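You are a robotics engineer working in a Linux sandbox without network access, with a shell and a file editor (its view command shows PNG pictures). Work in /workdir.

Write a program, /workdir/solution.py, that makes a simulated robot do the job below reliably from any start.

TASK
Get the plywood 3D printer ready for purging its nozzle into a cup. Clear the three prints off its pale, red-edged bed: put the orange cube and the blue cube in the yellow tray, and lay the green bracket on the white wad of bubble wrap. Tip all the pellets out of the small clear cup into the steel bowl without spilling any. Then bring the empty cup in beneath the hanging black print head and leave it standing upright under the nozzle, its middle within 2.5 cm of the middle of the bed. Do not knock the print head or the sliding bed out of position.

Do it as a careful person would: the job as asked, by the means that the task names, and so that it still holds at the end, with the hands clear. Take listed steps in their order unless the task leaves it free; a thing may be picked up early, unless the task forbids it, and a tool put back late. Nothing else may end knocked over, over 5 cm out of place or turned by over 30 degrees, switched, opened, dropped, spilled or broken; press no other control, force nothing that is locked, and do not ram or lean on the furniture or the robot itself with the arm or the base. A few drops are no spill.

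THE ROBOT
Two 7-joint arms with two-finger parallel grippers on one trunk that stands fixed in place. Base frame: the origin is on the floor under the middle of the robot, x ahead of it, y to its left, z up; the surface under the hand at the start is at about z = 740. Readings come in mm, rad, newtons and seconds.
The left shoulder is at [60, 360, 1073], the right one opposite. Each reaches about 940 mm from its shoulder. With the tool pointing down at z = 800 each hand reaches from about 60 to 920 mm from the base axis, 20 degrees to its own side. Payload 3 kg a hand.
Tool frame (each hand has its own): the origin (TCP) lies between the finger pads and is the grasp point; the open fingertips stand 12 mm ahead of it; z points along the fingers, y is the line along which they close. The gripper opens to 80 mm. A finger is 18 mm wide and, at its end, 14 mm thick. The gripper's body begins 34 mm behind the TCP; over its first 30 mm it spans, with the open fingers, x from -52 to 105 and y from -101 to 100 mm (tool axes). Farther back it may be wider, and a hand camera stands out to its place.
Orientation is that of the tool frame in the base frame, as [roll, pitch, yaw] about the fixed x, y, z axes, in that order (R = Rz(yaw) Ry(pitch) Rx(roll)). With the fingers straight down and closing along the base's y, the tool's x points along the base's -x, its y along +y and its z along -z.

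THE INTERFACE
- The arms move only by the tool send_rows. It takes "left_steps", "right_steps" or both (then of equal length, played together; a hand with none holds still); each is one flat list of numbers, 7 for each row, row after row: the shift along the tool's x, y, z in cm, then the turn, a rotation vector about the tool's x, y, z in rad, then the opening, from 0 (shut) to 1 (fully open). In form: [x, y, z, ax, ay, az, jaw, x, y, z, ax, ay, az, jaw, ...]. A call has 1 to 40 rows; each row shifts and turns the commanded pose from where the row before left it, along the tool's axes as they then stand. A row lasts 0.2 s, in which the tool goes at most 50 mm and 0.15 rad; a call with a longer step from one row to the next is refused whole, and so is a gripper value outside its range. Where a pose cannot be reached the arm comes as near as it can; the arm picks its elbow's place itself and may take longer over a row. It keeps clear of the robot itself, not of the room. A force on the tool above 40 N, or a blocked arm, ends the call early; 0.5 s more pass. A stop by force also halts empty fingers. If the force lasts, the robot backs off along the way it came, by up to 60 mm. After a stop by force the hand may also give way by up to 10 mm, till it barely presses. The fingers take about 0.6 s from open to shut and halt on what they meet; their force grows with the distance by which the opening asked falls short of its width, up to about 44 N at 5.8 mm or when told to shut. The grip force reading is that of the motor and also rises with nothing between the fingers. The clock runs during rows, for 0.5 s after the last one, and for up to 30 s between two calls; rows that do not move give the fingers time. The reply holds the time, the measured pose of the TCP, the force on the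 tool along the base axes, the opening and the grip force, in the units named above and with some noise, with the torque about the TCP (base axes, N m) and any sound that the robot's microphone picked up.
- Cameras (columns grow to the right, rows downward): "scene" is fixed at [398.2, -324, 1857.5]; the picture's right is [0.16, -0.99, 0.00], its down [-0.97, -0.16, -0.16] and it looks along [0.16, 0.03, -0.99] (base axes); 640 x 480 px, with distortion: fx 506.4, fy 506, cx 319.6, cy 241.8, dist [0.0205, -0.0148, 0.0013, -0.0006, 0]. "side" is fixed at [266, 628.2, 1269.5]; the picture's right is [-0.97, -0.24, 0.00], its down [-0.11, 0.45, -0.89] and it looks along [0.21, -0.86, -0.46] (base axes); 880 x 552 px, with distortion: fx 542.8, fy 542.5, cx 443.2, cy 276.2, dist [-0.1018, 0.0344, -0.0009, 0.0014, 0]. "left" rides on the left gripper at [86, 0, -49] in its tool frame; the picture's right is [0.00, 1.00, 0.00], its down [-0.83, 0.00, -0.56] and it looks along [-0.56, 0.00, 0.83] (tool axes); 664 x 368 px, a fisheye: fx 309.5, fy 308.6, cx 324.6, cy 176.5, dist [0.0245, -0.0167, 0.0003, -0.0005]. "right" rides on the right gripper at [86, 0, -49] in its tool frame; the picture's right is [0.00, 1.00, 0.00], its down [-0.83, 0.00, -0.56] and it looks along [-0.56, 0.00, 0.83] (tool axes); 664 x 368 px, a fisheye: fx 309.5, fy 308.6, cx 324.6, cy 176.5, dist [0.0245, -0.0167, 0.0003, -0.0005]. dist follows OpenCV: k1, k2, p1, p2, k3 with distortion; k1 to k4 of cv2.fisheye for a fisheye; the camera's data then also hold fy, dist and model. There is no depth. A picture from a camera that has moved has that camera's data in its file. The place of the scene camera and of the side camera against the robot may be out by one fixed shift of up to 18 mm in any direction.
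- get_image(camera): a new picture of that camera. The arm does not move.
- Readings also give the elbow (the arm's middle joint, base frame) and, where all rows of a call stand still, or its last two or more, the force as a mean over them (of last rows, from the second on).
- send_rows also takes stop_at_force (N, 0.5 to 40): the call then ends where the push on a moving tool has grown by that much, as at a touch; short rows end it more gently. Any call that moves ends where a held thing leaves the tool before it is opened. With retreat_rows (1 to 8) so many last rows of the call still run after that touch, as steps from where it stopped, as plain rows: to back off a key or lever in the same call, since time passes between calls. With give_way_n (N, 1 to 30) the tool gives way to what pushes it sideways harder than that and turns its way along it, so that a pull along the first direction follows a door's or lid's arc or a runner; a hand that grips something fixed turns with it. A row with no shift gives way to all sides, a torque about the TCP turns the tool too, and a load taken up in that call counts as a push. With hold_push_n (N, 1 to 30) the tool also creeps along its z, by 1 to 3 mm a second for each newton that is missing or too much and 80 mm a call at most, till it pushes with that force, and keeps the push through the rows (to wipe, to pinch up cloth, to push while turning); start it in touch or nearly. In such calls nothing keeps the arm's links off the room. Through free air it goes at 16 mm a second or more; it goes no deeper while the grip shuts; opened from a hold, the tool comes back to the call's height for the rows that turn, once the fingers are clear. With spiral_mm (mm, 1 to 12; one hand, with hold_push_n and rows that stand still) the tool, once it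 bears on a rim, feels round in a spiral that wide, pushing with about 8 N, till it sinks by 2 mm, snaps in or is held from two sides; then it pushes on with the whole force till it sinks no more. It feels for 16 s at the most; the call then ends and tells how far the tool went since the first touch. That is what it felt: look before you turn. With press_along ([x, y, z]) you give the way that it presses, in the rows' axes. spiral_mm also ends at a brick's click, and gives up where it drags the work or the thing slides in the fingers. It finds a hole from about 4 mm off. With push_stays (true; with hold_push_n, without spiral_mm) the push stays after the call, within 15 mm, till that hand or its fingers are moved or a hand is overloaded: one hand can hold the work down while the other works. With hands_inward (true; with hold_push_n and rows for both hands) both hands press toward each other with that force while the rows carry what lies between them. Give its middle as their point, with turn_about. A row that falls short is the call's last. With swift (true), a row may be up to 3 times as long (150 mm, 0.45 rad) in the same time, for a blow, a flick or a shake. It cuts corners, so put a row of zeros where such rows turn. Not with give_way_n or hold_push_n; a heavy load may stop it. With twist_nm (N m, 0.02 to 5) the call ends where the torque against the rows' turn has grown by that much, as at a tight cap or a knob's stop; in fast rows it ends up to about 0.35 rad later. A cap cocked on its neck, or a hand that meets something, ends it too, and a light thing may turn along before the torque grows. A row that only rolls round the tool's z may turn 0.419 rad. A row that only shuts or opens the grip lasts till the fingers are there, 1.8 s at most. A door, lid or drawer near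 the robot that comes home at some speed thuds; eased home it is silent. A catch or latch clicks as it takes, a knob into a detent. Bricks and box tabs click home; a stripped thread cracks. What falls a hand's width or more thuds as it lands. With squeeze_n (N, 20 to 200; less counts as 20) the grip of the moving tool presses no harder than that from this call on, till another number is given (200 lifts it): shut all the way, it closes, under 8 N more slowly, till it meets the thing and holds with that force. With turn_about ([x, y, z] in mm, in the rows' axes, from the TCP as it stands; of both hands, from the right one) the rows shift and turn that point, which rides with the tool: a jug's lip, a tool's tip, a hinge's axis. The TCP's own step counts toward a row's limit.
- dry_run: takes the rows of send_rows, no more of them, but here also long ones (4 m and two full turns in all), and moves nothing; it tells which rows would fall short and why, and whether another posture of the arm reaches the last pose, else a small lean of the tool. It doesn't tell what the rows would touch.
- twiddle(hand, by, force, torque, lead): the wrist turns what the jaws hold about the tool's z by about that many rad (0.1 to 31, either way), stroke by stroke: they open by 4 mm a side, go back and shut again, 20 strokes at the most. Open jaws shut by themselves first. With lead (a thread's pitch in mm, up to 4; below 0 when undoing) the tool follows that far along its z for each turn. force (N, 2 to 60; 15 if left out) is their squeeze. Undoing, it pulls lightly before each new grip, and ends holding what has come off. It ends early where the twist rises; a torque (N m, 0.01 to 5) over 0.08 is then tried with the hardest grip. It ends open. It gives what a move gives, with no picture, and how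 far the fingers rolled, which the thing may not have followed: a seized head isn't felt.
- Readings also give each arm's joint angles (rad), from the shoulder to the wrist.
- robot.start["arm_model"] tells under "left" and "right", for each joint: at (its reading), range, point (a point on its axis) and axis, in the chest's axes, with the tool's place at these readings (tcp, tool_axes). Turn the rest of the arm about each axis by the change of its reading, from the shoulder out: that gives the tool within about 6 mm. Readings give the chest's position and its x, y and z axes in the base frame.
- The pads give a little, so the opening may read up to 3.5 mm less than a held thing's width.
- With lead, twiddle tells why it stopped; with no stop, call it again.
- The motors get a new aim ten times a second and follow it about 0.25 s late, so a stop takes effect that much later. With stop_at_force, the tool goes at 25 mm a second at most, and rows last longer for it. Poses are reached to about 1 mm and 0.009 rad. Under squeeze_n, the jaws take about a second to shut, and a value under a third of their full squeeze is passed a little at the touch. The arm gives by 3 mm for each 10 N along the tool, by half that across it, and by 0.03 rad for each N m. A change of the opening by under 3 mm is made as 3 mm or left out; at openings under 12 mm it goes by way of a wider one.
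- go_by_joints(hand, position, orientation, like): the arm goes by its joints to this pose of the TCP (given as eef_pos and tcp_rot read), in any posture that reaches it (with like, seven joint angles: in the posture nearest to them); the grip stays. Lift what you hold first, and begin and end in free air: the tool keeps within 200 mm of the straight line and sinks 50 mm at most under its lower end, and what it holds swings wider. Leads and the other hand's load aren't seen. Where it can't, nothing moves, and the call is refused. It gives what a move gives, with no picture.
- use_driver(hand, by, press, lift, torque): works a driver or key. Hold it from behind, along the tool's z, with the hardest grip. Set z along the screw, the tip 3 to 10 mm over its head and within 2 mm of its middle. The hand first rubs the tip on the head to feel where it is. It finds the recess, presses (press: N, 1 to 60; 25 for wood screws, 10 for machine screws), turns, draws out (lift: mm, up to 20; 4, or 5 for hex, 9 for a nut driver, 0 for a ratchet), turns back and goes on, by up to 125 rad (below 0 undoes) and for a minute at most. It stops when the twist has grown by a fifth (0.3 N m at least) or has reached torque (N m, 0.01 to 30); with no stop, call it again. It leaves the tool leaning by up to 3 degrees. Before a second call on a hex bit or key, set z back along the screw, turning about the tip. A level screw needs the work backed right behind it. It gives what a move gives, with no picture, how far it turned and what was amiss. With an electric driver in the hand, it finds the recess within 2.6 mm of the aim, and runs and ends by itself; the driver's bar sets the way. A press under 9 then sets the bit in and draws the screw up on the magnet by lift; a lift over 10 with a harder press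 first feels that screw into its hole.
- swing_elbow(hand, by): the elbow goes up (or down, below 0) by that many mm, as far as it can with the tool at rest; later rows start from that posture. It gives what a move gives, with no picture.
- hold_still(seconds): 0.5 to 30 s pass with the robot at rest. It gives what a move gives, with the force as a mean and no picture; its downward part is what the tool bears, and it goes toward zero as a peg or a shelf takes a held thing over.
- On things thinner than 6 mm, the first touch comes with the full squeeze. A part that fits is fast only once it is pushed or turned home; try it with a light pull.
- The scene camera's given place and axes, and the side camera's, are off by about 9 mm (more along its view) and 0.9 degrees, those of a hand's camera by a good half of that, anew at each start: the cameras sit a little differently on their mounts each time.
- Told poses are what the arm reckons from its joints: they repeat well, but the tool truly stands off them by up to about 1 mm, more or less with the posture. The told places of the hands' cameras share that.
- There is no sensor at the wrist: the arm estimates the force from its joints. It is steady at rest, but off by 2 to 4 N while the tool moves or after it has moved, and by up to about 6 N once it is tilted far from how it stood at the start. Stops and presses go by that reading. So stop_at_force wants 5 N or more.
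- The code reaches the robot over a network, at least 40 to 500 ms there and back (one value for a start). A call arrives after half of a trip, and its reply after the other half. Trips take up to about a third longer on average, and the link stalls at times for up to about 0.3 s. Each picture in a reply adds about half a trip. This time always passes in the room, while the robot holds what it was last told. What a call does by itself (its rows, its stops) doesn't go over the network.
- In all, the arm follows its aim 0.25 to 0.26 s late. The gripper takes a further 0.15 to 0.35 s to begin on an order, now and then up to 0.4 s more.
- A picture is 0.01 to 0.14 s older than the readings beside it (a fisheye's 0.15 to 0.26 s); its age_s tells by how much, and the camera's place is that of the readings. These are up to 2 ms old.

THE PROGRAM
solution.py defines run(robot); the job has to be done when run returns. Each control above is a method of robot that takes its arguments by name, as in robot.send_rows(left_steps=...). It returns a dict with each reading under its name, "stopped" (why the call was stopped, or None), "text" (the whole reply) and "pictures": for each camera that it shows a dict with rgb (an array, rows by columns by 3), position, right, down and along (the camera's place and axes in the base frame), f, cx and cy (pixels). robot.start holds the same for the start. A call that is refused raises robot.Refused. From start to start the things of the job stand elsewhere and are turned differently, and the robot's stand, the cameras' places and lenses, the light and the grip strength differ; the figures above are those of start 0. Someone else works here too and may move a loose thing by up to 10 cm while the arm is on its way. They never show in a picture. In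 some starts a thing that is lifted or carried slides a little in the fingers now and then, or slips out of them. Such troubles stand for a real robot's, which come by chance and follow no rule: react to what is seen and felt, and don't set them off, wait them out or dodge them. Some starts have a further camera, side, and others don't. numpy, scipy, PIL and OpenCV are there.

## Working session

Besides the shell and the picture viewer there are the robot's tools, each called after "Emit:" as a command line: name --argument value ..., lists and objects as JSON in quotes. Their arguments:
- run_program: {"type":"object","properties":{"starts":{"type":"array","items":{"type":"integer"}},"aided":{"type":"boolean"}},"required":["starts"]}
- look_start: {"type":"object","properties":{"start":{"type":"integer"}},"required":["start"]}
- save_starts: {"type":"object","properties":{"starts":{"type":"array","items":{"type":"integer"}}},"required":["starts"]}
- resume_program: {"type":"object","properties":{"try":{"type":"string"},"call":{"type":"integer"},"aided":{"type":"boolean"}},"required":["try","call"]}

Start 0 reads:
time: 0.0
left_eef_pos: [333.6, -40.0, 1152.8]
left_tcp_rot: [-3.141, 0.0, 3.141]
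left_wrist_force: [0.0, 0.0, 0.0]
left_wrist_torque: [0.0, 0.0, 0.0]
left_gripper_width: 80.0
left_grip_force: 0.0
left_joint angles: [0.867, -0.239, 0.094, 2.121, 0.024, 1.258, 0.953]
left_elbow: [57.1, 350.9, 1398.9]
right_eef_pos: [294.8, -385.3, 1166.0]
right_tcp_rot: [-3.14, 0.002, -3.141]
right_wrist_force: [0.0, 0.0, 0.0]
right_wrist_torque: [0.0, 0.0, 0.0]
right_gripper_width: 80.0
right_grip_force: 0.0
right_joint angles: [-0.007, -1.072, -0.063, 2.656, -0.056, 1.555, -0.037]
right_elbow: [-178.1, -363.1, 1297.0]
chest position: [0.1, -0.0, 1072.9]
chest axes: [[1.0, 0.0, 0.0], [0.0, 1.0, 0.0], [0.0, 0.0, 1.0]]
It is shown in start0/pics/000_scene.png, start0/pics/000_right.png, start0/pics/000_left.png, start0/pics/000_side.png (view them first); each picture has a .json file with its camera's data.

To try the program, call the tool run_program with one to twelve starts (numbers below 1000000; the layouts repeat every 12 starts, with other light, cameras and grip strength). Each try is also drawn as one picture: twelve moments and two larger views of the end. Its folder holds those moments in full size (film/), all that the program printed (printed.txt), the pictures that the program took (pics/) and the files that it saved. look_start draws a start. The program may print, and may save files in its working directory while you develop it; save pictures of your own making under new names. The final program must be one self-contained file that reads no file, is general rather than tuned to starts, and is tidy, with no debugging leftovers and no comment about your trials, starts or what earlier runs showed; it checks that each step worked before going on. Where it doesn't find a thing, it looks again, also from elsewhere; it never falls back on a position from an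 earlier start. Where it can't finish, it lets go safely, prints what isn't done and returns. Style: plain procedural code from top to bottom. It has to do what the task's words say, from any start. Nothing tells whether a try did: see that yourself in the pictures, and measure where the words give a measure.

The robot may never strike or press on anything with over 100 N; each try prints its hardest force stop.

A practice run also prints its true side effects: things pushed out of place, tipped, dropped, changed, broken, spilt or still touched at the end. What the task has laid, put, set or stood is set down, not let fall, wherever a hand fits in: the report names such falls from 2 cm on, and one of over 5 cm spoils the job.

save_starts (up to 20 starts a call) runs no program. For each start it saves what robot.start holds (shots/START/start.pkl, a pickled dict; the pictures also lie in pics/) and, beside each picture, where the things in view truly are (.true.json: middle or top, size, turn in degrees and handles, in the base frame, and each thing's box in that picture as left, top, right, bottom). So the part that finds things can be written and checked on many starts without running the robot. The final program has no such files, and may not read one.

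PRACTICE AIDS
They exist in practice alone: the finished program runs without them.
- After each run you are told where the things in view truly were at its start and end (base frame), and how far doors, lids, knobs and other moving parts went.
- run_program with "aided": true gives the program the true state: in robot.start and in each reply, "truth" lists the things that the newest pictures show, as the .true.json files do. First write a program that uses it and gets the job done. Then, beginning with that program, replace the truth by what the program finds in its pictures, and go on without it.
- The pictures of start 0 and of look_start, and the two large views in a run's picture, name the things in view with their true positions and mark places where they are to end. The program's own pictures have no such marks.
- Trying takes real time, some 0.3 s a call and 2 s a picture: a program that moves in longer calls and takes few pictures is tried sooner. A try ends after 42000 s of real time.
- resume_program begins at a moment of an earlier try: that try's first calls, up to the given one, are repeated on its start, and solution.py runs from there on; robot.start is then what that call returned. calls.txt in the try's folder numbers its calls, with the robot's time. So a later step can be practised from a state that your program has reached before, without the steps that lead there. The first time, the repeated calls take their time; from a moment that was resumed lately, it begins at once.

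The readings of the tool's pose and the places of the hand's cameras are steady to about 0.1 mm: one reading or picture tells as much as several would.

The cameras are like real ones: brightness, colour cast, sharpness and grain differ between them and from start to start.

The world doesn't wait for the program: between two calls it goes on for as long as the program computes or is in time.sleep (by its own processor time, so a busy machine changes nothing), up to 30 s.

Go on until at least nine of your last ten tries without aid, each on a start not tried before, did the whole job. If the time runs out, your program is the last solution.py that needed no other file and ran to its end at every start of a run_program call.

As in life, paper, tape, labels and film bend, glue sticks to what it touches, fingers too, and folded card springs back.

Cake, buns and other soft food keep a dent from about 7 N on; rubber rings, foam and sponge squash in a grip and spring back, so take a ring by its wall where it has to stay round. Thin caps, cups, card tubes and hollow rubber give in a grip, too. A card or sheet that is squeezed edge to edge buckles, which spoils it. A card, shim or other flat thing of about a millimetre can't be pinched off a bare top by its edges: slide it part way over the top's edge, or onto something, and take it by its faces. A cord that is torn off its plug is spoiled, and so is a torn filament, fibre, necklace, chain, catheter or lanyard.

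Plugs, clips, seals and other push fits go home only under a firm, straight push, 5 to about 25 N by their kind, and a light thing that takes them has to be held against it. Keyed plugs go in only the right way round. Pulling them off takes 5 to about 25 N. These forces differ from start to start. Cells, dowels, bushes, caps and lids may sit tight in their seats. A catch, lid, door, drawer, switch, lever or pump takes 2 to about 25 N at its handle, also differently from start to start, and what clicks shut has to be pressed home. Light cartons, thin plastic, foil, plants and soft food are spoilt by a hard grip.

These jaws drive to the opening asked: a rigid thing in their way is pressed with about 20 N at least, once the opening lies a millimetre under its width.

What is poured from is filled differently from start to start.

```bash
cd /workdir && ls -laR . | head -50 && cat start0/pics/*.json | head -150; nproc; free -g; python3 -c "import cv2, scipy, numpy; print(cv2.__version__, scipy.__version__, numpy.__version__)"
```

```text
.:
total 16
drwxr-xr-x  4 agent agent 4096 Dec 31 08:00 .
drwxr-xr-x 22 root  root  4096 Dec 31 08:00 ..
drwxr-xr-x  2 agent agent 4096 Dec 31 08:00 pics
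drwxr-xr-x  3 agent agent 4096 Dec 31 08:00 start0

./pics:
total 8
drwxr-xr-x 2 agent agent 4096 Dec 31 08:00 .
drwxr-xr-x 4 agent agent 4096 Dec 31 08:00 ..

./start0:
total 12
drwxr-xr-x 3 agent agent 4096 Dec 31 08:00 .
drwxr-xr-x 4 agent agent 4096 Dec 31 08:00 ..
drwxr-xr-x 2 agent agent 4096 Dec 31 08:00 pics

./start0/pics:
total 1952
drwxr-xr-x 2 agent agent   4096 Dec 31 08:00 .
drwxr-xr-x 3 agent agent   4096 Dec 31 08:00 ..
-rw-r--r-- 1 agent agent    271 Jan  1  1970 000_left.json
-rw-r--r-- 1 agent agent 373944 Jan  1  1970 000_left.png
-rw-r--r-- 1 agent agent    267 Jan  1  1970 000_right.json
-rw-r--r-- 1 agent agent 363524 Jan  1  1970 000_right.png
-rw-r--r-- 1 agent agent    276 Jan  1  1970 000_scene.json
-rw-r--r-- 1 agent agent 499071 Jan  1  1970 000_scene.png
-rw-r--r-- 1 agent agent    276 Jan  1  1970 000_side.json
-rw-r--r-- 1 agent agent 731295 Jan  1  1970 000_side.png
{"position": [248.2, -40.6, 1201.6], "right": [-0.0004, 1.0, 0.0012], "down": [0.8273, -0.0003, 0.5618], "along": [0.5618, 0.0013, -0.8273], "f": 309.5, "cx": 324.6, "cy": 176.5, "fy": 308.6, "dist": [0.0245, -0.0167, 0.0003, -0.0005], "model": "fisheye", "age_s": 0.202}{"position": [208.5, -385.3, 1214.7], "right": [-0.001, 1.0, 0.0002], "down": [0.8265, 0.0007, 0.563], "along": [0.563, 0.0007, -0.8265], "f": 309.5, "cx": 324.6, "cy": 176.5, "fy": 308.6, "dist": [0.0245, -0.0167, 0.0003, -0.0005], "model": "fisheye", "age_s": 0.22}{"position": [398.2, -324.0, 1857.5], "right": [0.1622, -0.9868, 0.0], "down": [-0.9742, -0.1601, -0.1589], "along": [0.1568, 0.0258, -0.9873], "f": 506.4, "cx": 319.6, "cy": 241.8, "fy": 506.0, "dist": [0.0205, -0.0148, 0.0013, -0.0006, 0], "model": "radial", "age_s": 0.041}{"position": [266.0, 628.2, 1269.5], "right": [-0.9709, -0.2395, 0.0], "down":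 [-0.1104, 0.4474, -0.8875], "along": [0.2126, -0.8617, -0.4608], "f": 542.8, "cx": 443.2, "cy": 276.2, "fy": 542.5, "dist": [-0.1018, 0.0344, -0.0009, 0.0014, 0], "model": "radial", "age_s": 0.051}2
               total        used        free      shared  buff/cache   available
Mem:               3           0           3           0           0           3
Swap:              0           0           0
4.12.0 1.16.1 2.3.5
```

View /workdir/start0/pics/000_scene.png

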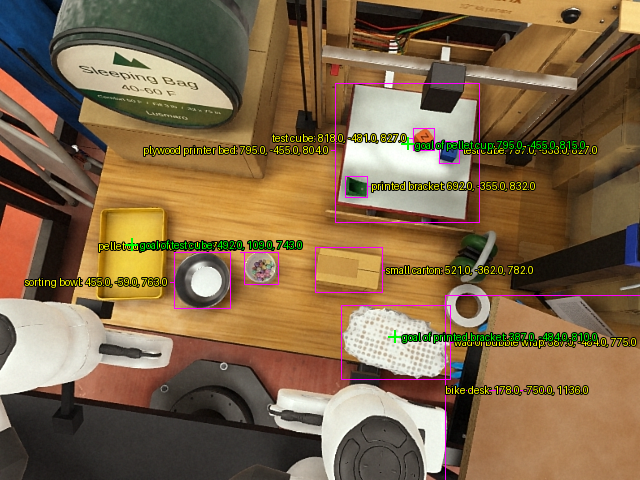

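View /workdir/start0/pics/000_right.png

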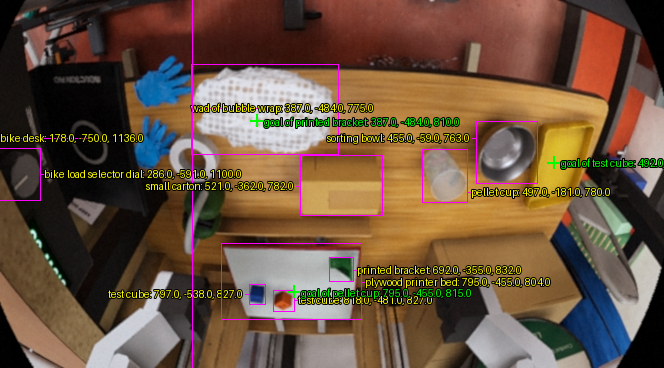

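View /workdir/start0/pics/000_left.png

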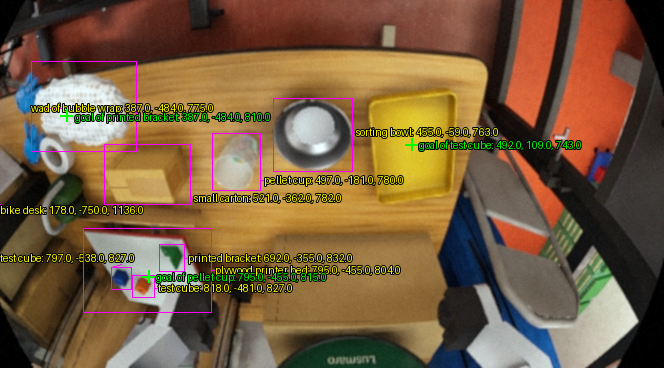

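View /workdir/start0/pics/000_side.png

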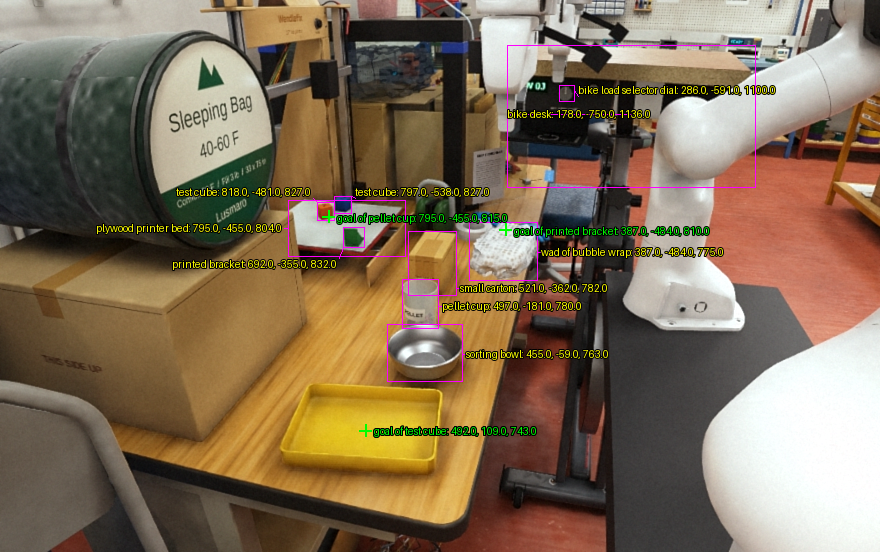

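Emit:
save_starts --starts '[0,1,2,3,4,5,6,7,8,9,10,11,12,13,14,15,16,17,18,19]'

```text
shots/0: start.pkl, pics/000_scene.true.json, pics/000_right.true.json, pics/000_left.true.json, pics/000_side.true.json
shots/1: start.pkl, pics/000_scene.true.json, pics/000_right.true.json, pics/000_left.true.json, pics/000_side.true.json
shots/2: start.pkl, pics/000_scene.true.json, pics/000_right.true.json, pics/000_left.true.json, pics/000_side.true.json
shots/3: start.pkl, pics/000_scene.true.json, pics/000_right.true.json, pics/000_left.true.json, pics/000_side.true.json
shots/4: start.pkl, pics/000_scene.true.json, pics/000_right.true.json, pics/000_left.true.json, pics/000_side.true.json
shots/5: start.pkl, pics/000_scene.true.json, pics/000_right.true.json, pics/000_left.true.json, pics/000_side.true.json
shots/6: start.pkl, pics/000_scene.true.json, pics/000_right.true.json, pics/000_left.true.json, pics/000_side.true.json
shots/7: start.pkl, pics/000_scene.true.json, pics/000_right.true.json, pics/000_left.true.json, pics/000_side.true.json
shots/8: start.pkl, pics/000_scene.true.json, pics/000_right.true.json, pics/000_left.true.json, pics/000_side.true.json
shots/9: start.pkl, pics/000_scene.true.json, pics/000_right.true.json, pics/000_left.true.json, pics/000_side.true.json
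shots/10: start.pkl, pics/000_scene.true.json, pics/000_right.true.json, pics/000_left.true.json, pics/000_side.true.json
shots/11: start.pkl, pics/000_scene.true.json, pics/000_right.true.json, pics/000_left.true.json, pics/000_side.true.json
shots/12: start.pkl, pics/000_scene.true.json, pics/000_right.true.json, pics/000_left.true.json, pics/000_side.true.json
shots/13: start.pkl, pics/000_scene.true.json, pics/000_right.true.json, pics/000_left.true.json, pics/000_side.true.json
shots/14: start.pkl, pics/000_scene.true.json, pics/000_right.true.json, pics/000_left.true.json, pics/000_side.true.json
shots/15: start.pkl, pics/000_scene.true.json, pics/000_right.true.json, pics/000_left.true.json, pics/000_side.true.json
shots/16: start.pkl, pics/000_scene.true.json, pics/000_right.true.json, pics/000_left.true.json, pics/000_side.true.json
shots/17: start.pkl, pics/000_scene.true.json, pics/000_right.true.json, pics/000_left.true.json, pics/000_side.true.json
shots/18: start.pkl, pics/000_scene.true.json, pics/000_right.true.json, pics/000_left.true.json, pics/000_side.true.json
shots/19: start.pkl, pics/000_scene.true.json, pics/000_right.true.json, pics/000_left.true.json, pics/000_side.true.json
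```

```bash
cd /workdir && ls -la shots/0 shots/0/pics; for c in scene right left side; do echo == $c; cat shots/0/pics/000_$c.true.json; echo; done; python3 -c "
import pickle
d=pickle.load(open('shots/0/start.pkl','rb'))
for k,v in d.items():
    if k=='pictures':
        for c,p in v.items():
            print(c,{kk:(vv if kk!='rgb' else (vv.shape,vv.dtype)) for kk,vv in p.items()})
    else: print(k,repr(v))
"
```

```text
shots/0:
total 3776
drwxr-xr-x  3 agent agent    4096 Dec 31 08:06 .
drwxr-xr-x 22 agent agent    4096 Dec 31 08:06 ..
drwxr-xr-x  2 agent agent    4096 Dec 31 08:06 pics
-rw-r--r--  1 agent agent 3850466 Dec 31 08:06 start.pkl

shots/0/pics:
total 1996
drwxr-xr-x 2 agent agent   4096 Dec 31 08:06 .
drwxr-xr-x 3 agent agent   4096 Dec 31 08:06 ..
-rw-r--r-- 1 agent agent    271 Jan  1  1970 000_left.json
-rw-r--r-- 1 agent agent 376023 Jan  1  1970 000_left.png
-rw-r--r-- 1 agent agent   1988 Jan  1  1970 000_left.true.json
-rw-r--r-- 1 agent agent    267 Jan  1  1970 000_right.json
-rw-r--r-- 1 agent agent 362168 Jan  1  1970 000_right.png
-rw-r--r-- 1 agent agent   2017 Jan  1  1970 000_right.true.json
-rw-r--r-- 1 agent agent    276 Jan  1  1970 000_scene.json
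-rw-r--r-- 1 agent agent 503991 Jan  1  1970 000_scene.png
-rw-r--r-- 1 agent agent   1991 Jan  1  1970 000_scene.true.json
-rw-r--r-- 1 agent agent    276 Jan  1  1970 000_side.json
-rw-r--r-- 1 agent agent 749974 Jan  1  1970 000_side.png
-rw-r--r-- 1 agent agent   2019 Jan  1  1970 000_side.true.json
== scene
{"time_s": 0.0, "things": [{"name": "test cube", "centre": [818.0, -481.0, 827.0], "size": [30.0, 30.0, 30.0], "yaw": 43.0, "tilt": 0, "foot_top_z": [812.0, 842.0], "box": [413, 128, 434, 150]}, {"name": "kitting tray floor", "top": [492.0, 109.0, 743.0], "size": [176.0, 116.0], "yaw": 10.0}, {"name": "test cube", "centre": [797.0, -538.0, 827.0], "size": [30.0, 30.0, 30.0], "yaw": -7.0, "tilt": 0, "foot_top_z": [812.0, 842.0], "box": [439, 141, 459, 163]}, {"name": "printed bracket", "centre": [692.0, -355.0, 832.0], "size": [30.0, 44.0, 40.0], "yaw": 4.0, "tilt": 0, "foot_top_z": [812.0, 852.0], "box": [345, 176, 367, 197]}, {"name": "wad of bubble wrap", "centre": [387.0, -484.0, 775.0], "size": [230.0, 130.0, 70.0], "yaw": -98.0, "tilt": 0, "foot_top_z": [740.0, 810.0], "box": [341, 305, 450, 379]}, {"name": "pellet cup", "centre": [497.0, -181.0, 780.0], "size": [64.0, 62.0, 80.0], "yaw": 168.0, "tilt": 0, "foot_top_z": [740.0, 820.0], "box": [244, 252, 278, 284]}, {"name": "sorting bowl", "centre": [455.0, -59.0, 763.0], "size": [120.0, 117.0, 46.0], "yaw": 95.0, "tilt": 0, "foot_top_z": [740.0, 786.0], "box": [174, 252, 230, 308]}, {"name": "plywood printer bed", "centre": [795.0, -455.0, 804.0], "handles": [[655.0, -455.0, 807.0]], "moves": "slides", "axis": [-1.0, 0.0, 0.0], "now": 60.0, "shut_open": [-60.0, 60.0], "box": [335, 83, 479, 222]}, {"name": "bike load selector dial", "centre": [286.0, -591.0, 1100.0], "handles": [[286.0, -588.0, 1100.0]], "moves":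 "turns", "axis": [-0.14, -0.99, 0.0], "pivot": [284.0, -603.0, 1100.0], "now": 0.0, "shut_open": [0.0, 120.0]}, {"name": "bike desk", "centre": [178.0, -750.0, 1136.0], "handles": [[122.0, -1006.0, 1155.0]], "moves": "slides", "axis": [0.0, -0.29, 0.96], "now": -0.0, "shut_open": [0.0, 100.0], "box": [445, 295, 646, 487]}, {"name": "small carton", "centre": [521.0, -362.0, 782.0], "size": [130.0, 70.0, 85.0], "yaw": -90.0, "tilt": 0, "foot_top_z": [740.0, 825.0], "box": [315, 247, 382, 292]}]}
== right
{"time_s": 0.0, "things": [{"name": "test cube", "centre": [818.0, -481.0, 827.0], "size": [30.0, 30.0, 30.0], "yaw": 43.0, "tilt": 0, "foot_top_z": [812.0, 842.0], "box": [273, 290, 294, 311]}, {"name": "kitting tray floor", "top": [492.0, 109.0, 743.0], "size": [176.0, 116.0], "yaw": 10.0}, {"name": "test cube", "centre": [797.0, -538.0, 827.0], "size": [30.0, 30.0, 30.0], "yaw": -7.0, "tilt": 0, "foot_top_z": [812.0, 842.0], "box": [249, 284, 265, 304]}, {"name": "printed bracket", "centre": [692.0, -355.0, 832.0], "size": [30.0, 44.0, 40.0], "yaw": 4.0, "tilt": 0, "foot_top_z": [812.0, 852.0], "box": [329, 257, 353, 281]}, {"name": "wad of bubble wrap", "centre": [387.0, -484.0, 775.0], "size": [230.0, 130.0, 70.0], "yaw": -98.0, "tilt": 0, "foot_top_z": [740.0, 810.0], "box": [191, 64, 338, 154]}, {"name": "pellet cup", "centre": [497.0, -181.0, 780.0], "size": [64.0, 62.0, 80.0], "yaw": 168.0, "tilt": 0, "foot_top_z": [740.0, 820.0], "box": [422, 149, 467, 202]}, {"name": "sorting bowl", "centre": [455.0, -59.0, 763.0], "size": [120.0, 117.0, 46.0], "yaw": 95.0, "tilt": 0, "foot_top_z": [740.0, 786.0], "box": [476, 121, 537, 183]}, {"name": "plywood printer bed", "centre": [795.0, -455.0, 804.0], "handles": [[655.0, -455.0, 807.0]], "moves": "slides", "axis": [-1.0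, 0.0, 0.0], "now": 60.0, "shut_open": [-60.0, 60.0], "box": [221, 243, 361, 319]}, {"name": "bike load selector dial", "centre": [286.0, -591.0, 1100.0], "handles": [[286.0, -588.0, 1100.0]], "moves": "turns", "axis": [-0.14, -0.99, 0.0], "pivot": [284.0, -603.0, 1100.0], "now": 0.0, "shut_open": [0.0, 120.0], "box": [-2, 148, 40, 200]}, {"name": "bike desk", "centre": [178.0, -750.0, 1136.0], "handles": [[122.0, -1006.0, 1155.0]], "moves": "slides", "axis": [0.0, -0.29, 0.96], "now": -0.0, "shut_open": [0.0, 100.0], "box": [-4, -91, 192, 407]}, {"name": "small carton", "centre": [521.0, -362.0, 782.0], "size": [130.0, 70.0, 85.0], "yaw": -90.0, "tilt": 0, "foot_top_z": [740.0, 825.0], "box": [300, 155, 382, 215]}]}
== left
{"time_s": 0.0, "things": [{"name": "test cube", "centre": [818.0, -481.0, 827.0], "size": [30.0, 30.0, 30.0], "yaw": 43.0, "tilt": 0, "foot_top_z": [812.0, 842.0], "box": [132, 275, 154, 297]}, {"name": "kitting tray floor", "top": [492.0, 109.0, 743.0], "size": [176.0, 116.0], "yaw": 10.0}, {"name": "test cube", "centre": [797.0, -538.0, 827.0], "size": [30.0, 30.0, 30.0], "yaw": -7.0, "tilt": 0, "foot_top_z": [812.0, 842.0], "box": [111, 267, 131, 289]}, {"name": "printed bracket", "centre": [692.0, -355.0, 832.0], "size": [30.0, 44.0, 40.0], "yaw": 4.0, "tilt": 0, "foot_top_z": [812.0, 852.0], "box": [159, 244, 184, 271]}, {"name": "wad of bubble wrap", "centre": [387.0, -484.0, 775.0], "size": [230.0, 130.0, 70.0], "yaw": -98.0, "tilt": 0, "foot_top_z": [740.0, 810.0], "box": [31, 61, 136, 151]}, {"name": "pellet cup", "centre": [497.0, -181.0, 780.0], "size": [64.0, 62.0, 80.0], "yaw": 168.0, "tilt": 0, "foot_top_z": [740.0, 820.0], "box": [212, 133, 260, 190]}, {"name": "sorting bowl", "centre": [455.0, -59.0, 763.0], "size": [120.0, 117.0, 46.0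], "yaw": 95.0, "tilt": 0, "foot_top_z": [740.0, 786.0], "box": [273, 98, 352, 171]}, {"name": "plywood printer bed", "centre": [795.0, -455.0, 804.0], "handles": [[655.0, -455.0, 807.0]], "moves": "slides", "axis": [-1.0, 0.0, 0.0], "now": 60.0, "shut_open": [-60.0, 60.0], "box": [83, 228, 211, 312]}, {"name": "bike load selector dial", "centre": [286.0, -591.0, 1100.0], "handles": [[286.0, -588.0, 1100.0]], "moves": "turns", "axis": [-0.14, -0.99, 0.0], "pivot": [284.0, -603.0, 1100.0], "now": 0.0, "shut_open": [0.0, 120.0]}, {"name": "bike desk", "centre": [178.0, -750.0, 1136.0], "handles": [[122.0, -1006.0, 1155.0]], "moves": "slides", "axis": [0.0, -0.29, 0.96], "now": -0.0, "shut_open": [0.0, 100.0], "box": [-28, 177, -22, 194]}, {"name": "small carton", "centre": [521.0, -362.0, 782.0], "size": [130.0, 70.0, 85.0], "yaw": -90.0, "tilt": 0, "foot_top_z": [740.0, 825.0], "box": [104, 144, 190, 204]}]}
== side
{"time_s": 0.0, "things": [{"name": "test cube", "centre": [818.0, -481.0, 827.0], "size": [30.0, 30.0, 30.0], "yaw": 43.0, "tilt": 0, "foot_top_z": [812.0, 842.0], "box": [317, 202, 334, 220]}, {"name": "kitting tray floor", "top": [492.0, 109.0, 743.0], "size": [176.0, 116.0], "yaw": 10.0}, {"name": "test cube", "centre": [797.0, -538.0, 827.0], "size": [30.0, 30.0, 30.0], "yaw": -7.0, "tilt": 0, "foot_top_z": [812.0, 842.0], "box": [334, 196, 351, 213]}, {"name": "printed bracket", "centre": [692.0, -355.0, 832.0], "size": [30.0, 44.0, 40.0], "yaw": 4.0, "tilt": 0, "foot_top_z": [812.0, 852.0], "box": [343, 227, 364, 247]}, {"name": "wad of bubble wrap", "centre": [387.0, -484.0, 775.0], "size": [230.0, 130.0, 70.0], "yaw": -98.0, "tilt": 0, "foot_top_z": [740.0, 810.0], "box": [469, 222, 537, 280]}, {"name": "pellet cup", "centre": [497.0, -181.0, 780.0],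 "size": [64.0, 62.0, 80.0], "yaw": 168.0, "tilt": 0, "foot_top_z": [740.0, 820.0], "box": [402, 279, 438, 328]}, {"name": "sorting bowl", "centre": [455.0, -59.0, 763.0], "size": [120.0, 117.0, 46.0], "yaw": 95.0, "tilt": 0, "foot_top_z": [740.0, 786.0], "box": [387, 324, 462, 381]}, {"name": "plywood printer bed", "centre": [795.0, -455.0, 804.0], "handles": [[655.0, -455.0, 807.0]], "moves": "slides", "axis": [-1.0, 0.0, 0.0], "now": 60.0, "shut_open": [-60.0, 60.0], "box": [288, 200, 405, 256]}, {"name": "bike load selector dial", "centre": [286.0, -591.0, 1100.0], "handles": [[286.0, -588.0, 1100.0]], "moves": "turns", "axis": [-0.14, -0.99, 0.0], "pivot": [284.0, -603.0, 1100.0], "now": 0.0, "shut_open": [0.0, 120.0], "box": [559, 85, 574, 101]}, {"name": "bike desk", "centre": [178.0, -750.0, 1136.0], "handles": [[122.0, -1006.0, 1155.0]], "moves": "slides", "axis": [0.0, -0.29, 0.96], "now": -0.0, "shut_open": [0.0, 100.0], "box": [507, 45, 755, 187]}, {"name": "small carton", "centre": [521.0, -362.0, 782.0], "size": [130.0, 70.0, 85.0], "yaw": -90.0, "tilt": 0, "foot_top_z": [740.0, 825.0], "box": [408, 231, 456, 295]}]}
stopped None
text 'time: 0.0\nleft_eef_pos: [333.6, -40.0, 1152.8]\nleft_tcp_rot: [-3.141, 0.0, 3.141]\nleft_wrist_force: [0.0, 0.0, 0.0]\nleft_wrist_torque: [0.0, 0.0, 0.0]\nleft_gripper_width: 80.0\nleft_grip_force: 0.0\nleft_joint angles: [0.867, -0.239, 0.094, 2.121, 0.024, 1.258, 0.953]\nleft_elbow: [57.1, 350.9, 1398.9]\nright_eef_pos: [294.8, -385.3, 1166.0]\nright_tcp_rot: [-3.14, 0.002, -3.141]\nright_wrist_force: [0.0, 0.0, 0.0]\nright_wrist_torque: [0.0, 0.0, 0.0]\nright_gripper_width: 80.0\nright_grip_force: 0.0\nright_joint angles: [-0.007, -1.072, -0.063, 2.656, -0.056, 1.555, -0.037]\nright_elbow: [-178.1, -363.1, 1297.0]\nchest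 position: [0.1, -0.0, 1072.9]\nchest axes: [[1.0, 0.0, 0.0], [0.0, 1.0, 0.0], [0.0, 0.0, 1.0]]'
time 0.0
left_eef_pos [333.6, -40.0, 1152.8]
left_tcp_rot [-3.141, 0.0, 3.141]
left_wrist_force [0.0, 0.0, 0.0]
left_wrist_torque [0.0, 0.0, 0.0]
left_gripper_width 80.0
left_grip_force 0.0
left_joint angles [0.867, -0.239, 0.094, 2.121, 0.024, 1.258, 0.953]
left_elbow [57.1, 350.9, 1398.9]
right_eef_pos [294.8, -385.3, 1166.0]
right_tcp_rot [-3.14, 0.002, -3.141]
right_wrist_force [0.0, 0.0, 0.0]
right_wrist_torque [0.0, 0.0, 0.0]
right_gripper_width 80.0
right_grip_force 0.0
right_joint angles [-0.007, -1.072, -0.063, 2.656, -0.056, 1.555, -0.037]
right_elbow [-178.1, -363.1, 1297.0]
chest position [0.1, -0.0, 1072.9]
chest axes [[1.0, 0.0, 0.0], [0.0, 1.0, 0.0], [0.0, 0.0, 1.0]]
scene {'position': array([ 398.2, -324. , 1857.5]), 'right': array([ 0.1622, -0.9868,  0.    ]), 'down': array([-0.9742, -0.1601, -0.1589]), 'along': array([ 0.1568,  0.0258, -0.9873]), 'f': 506.4, 'cx': 319.6, 'cy': 241.8, 'fy': 506.0, 'dist': array([ 0.0205, -0.0148,  0.0013, -0.0006,  0.    ]), 'model': 'radial', 'age_s': 0.041, 'rgb': ((480, 640, 3), dtype('uint8'))}
right {'position': array([ 208.5, -385.3, 1214.7]), 'right': array([-1.e-03,  1.e+00,  2.e-04]), 'down': array([8.265e-01, 7.000e-04, 5.630e-01]), 'along': array([ 5.630e-01,  7.000e-04, -8.265e-01]), 'f': 309.5, 'cx': 324.6, 'cy': 176.5, 'fy': 308.6, 'dist': array([ 0.0245, -0.0167,  0.0003, -0.0005]), 'model': 'fisheye', 'age_s': 0.22, 'rgb': ((368, 664, 3), dtype('uint8'))}
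left {'position': array([ 248.2,  -40.6, 1201.6]), 'right': array([-4.0e-04,  1.0e+00,  1.2e-03]), 'down': array([ 8.273e-01, -3.000e-04,  5.618e-01]), 'along': array([ 0.5618,  0.0013, -0.8273]), 'f': 309.5, 'cx': 324.6, 'cy': 176.5, 'fy': 308.6, 'dist': array([ 0.0245, -0.0167,  0.0003, -0.0005]), 'model': 'fisheye', 'age_s': 0.202, 'rgb': ((368, 664, 3), dtype('uint8'))}
side {'position': array([ 266. ,  628.2, 1269.5]), 'right': array([-0.9709, -0.2395,  0.    ]), 'down': array([-0.1104,  0.4474, -0.8875]), 'along': array([ 0.2126, -0.8617, -0.4608]), 'f': 542.8, 'cx': 443.2, 'cy': 276.2, 'fy': 542.5, 'dist': array([-0.1018,  0.0344, -0.0009,  0.0014,  0.    ]), 'model': 'radial', 'age_s': 0.051, 'rgb': ((552, 880, 3), dtype('uint8'))}
arm_model {'left': {'at': [0.86743, -0.23824, 0.09442, 2.12075, 0.02356, 1.25838, 0.95243], 'range': [[-2.86234, 2.86234], [-1.72788, 1.72788], [-2.86234, 2.86234], [0.10472, 3.03687], [-2.86234, 2.86234], [-0.57596, 3.12414], [-3.64774, 2.07694]], 'point': [[60.0, 360.0, 0.0], [60.0, 360.0, 0.0], [11.8, 416.9, 307.1], [57.4, 351.0, 326.5], [282.5, 31.5, 286.8], [282.5, 31.5, 286.8], [333.5, -40.1, 179.8]], 'axis': [[0.0, 0.0, -1.0], [0.7627, 0.6467, 0.0], [0.1527, -0.1801, -0.9717], [0.8186, 0.5739, 0.0223], [-0.5518, 0.7752, 0.3076], [0.8146, 0.58, -0.0002], [0.0003, -0.0001, 1.0]], 'slides': [False, False, False, False, False, False, False], 'tcp': [333.5, -40.1, 79.8], 'tool_axes': [[-1.0, -0.0003, 0.0003], [-0.0003, 1.0, 0.0001], [-0.0003, 0.0001, -1.0]]}, 'right': {'at': [-0.00698, -1.07181, -0.06248, 2.65691, -0.05568, 1.55474, -0.03665], 'range': [[-2.86234, 2.86234], [-1.72788, 1.72788], [-2.86234, 2.86234], [0.10472, 3.03687], [-2.86234, 2.86234], [-0.57596, 3.12414], [-3.64774, 2.07694]], 'point': [[60.0, -360.0, 0.0], [60.0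, -360.0, 0.0], [-217.5, -358.0, 151.2], [-178.1, -363.5, 223.5], [206.7, -381.9, 300.1], [206.7, -381.9, 300.1], [294.7, -385.2, 193.2]], 'axis': [[0.0, 0.0, 1.0], [0.007, 1.0, 0.0], [-0.8781, 0.0062, 0.4785], [0.0369, 0.9978, 0.0548], [0.9992, -0.0361, -0.0151], [0.0361, 0.9993, -0.0008], [0.001, -0.0009, -1.0]], 'slides': [False, False, False, False, False, False, False], 'tcp': [294.8, -385.3, 93.2], 'tool_axes': [[-1.0, -0.0006, -0.001], [-0.0006, 1.0, -0.0009], [0.001, -0.0009, -1.0]]}}
```

```bash
cd /workdir && mkdir -p tmp && cat > mont.py <<'E'
import sys, cv2, numpy as np
def mont(files, out, cols=3, scale=1.0, labels=None):
    ims=[]
    for i,f in enumerate(files):
        im=cv2.imread(f) if isinstance(f,str) else f.copy()
        if scale!=1: im=cv2.resize(im,None,fx=scale,fy=scale,interpolation=cv2.INTER_CUBIC if scale>1 else cv2.INTER_AREA)
        t=labels[i] if labels else (f[-34:] if isinstance(f,str) else str(i))
        cv2.putText(im,str(t),(4,14),0,0.45,(0,0,0),3);cv2.putText(im,str(t),(4,14),0,0.45,(0,255,255),1)
        ims.append(im)
    h=max(i.shape[0] for i in ims); w=max(i.shape[1] for i in ims)
    rows=(len(ims)+cols-1)//cols
    M=np.zeros((rows*h,cols*w,3),np.uint8)
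    for i,im in enumerate(ims):
        r,c=divmod(i,cols); M[r*h:r*h+im.shape[0],c*w:c*w+im.shape[1]]=im
    cv2.imwrite(out,M)
if __name__=='__main__':
    mont(sys.argv[4:],sys.argv[1],int(sys.argv[2]),float(sys.argv[3]))
E
python3 mont.py tmp/a.png 3 1 shots/{0,1,2,3,4,5}/pics/000_scene.png; python3 mont.py tmp/b.png 3 1 shots/{6,7,8,9,10,11}/pics/000_scene.png
```

```text
(no output)
```

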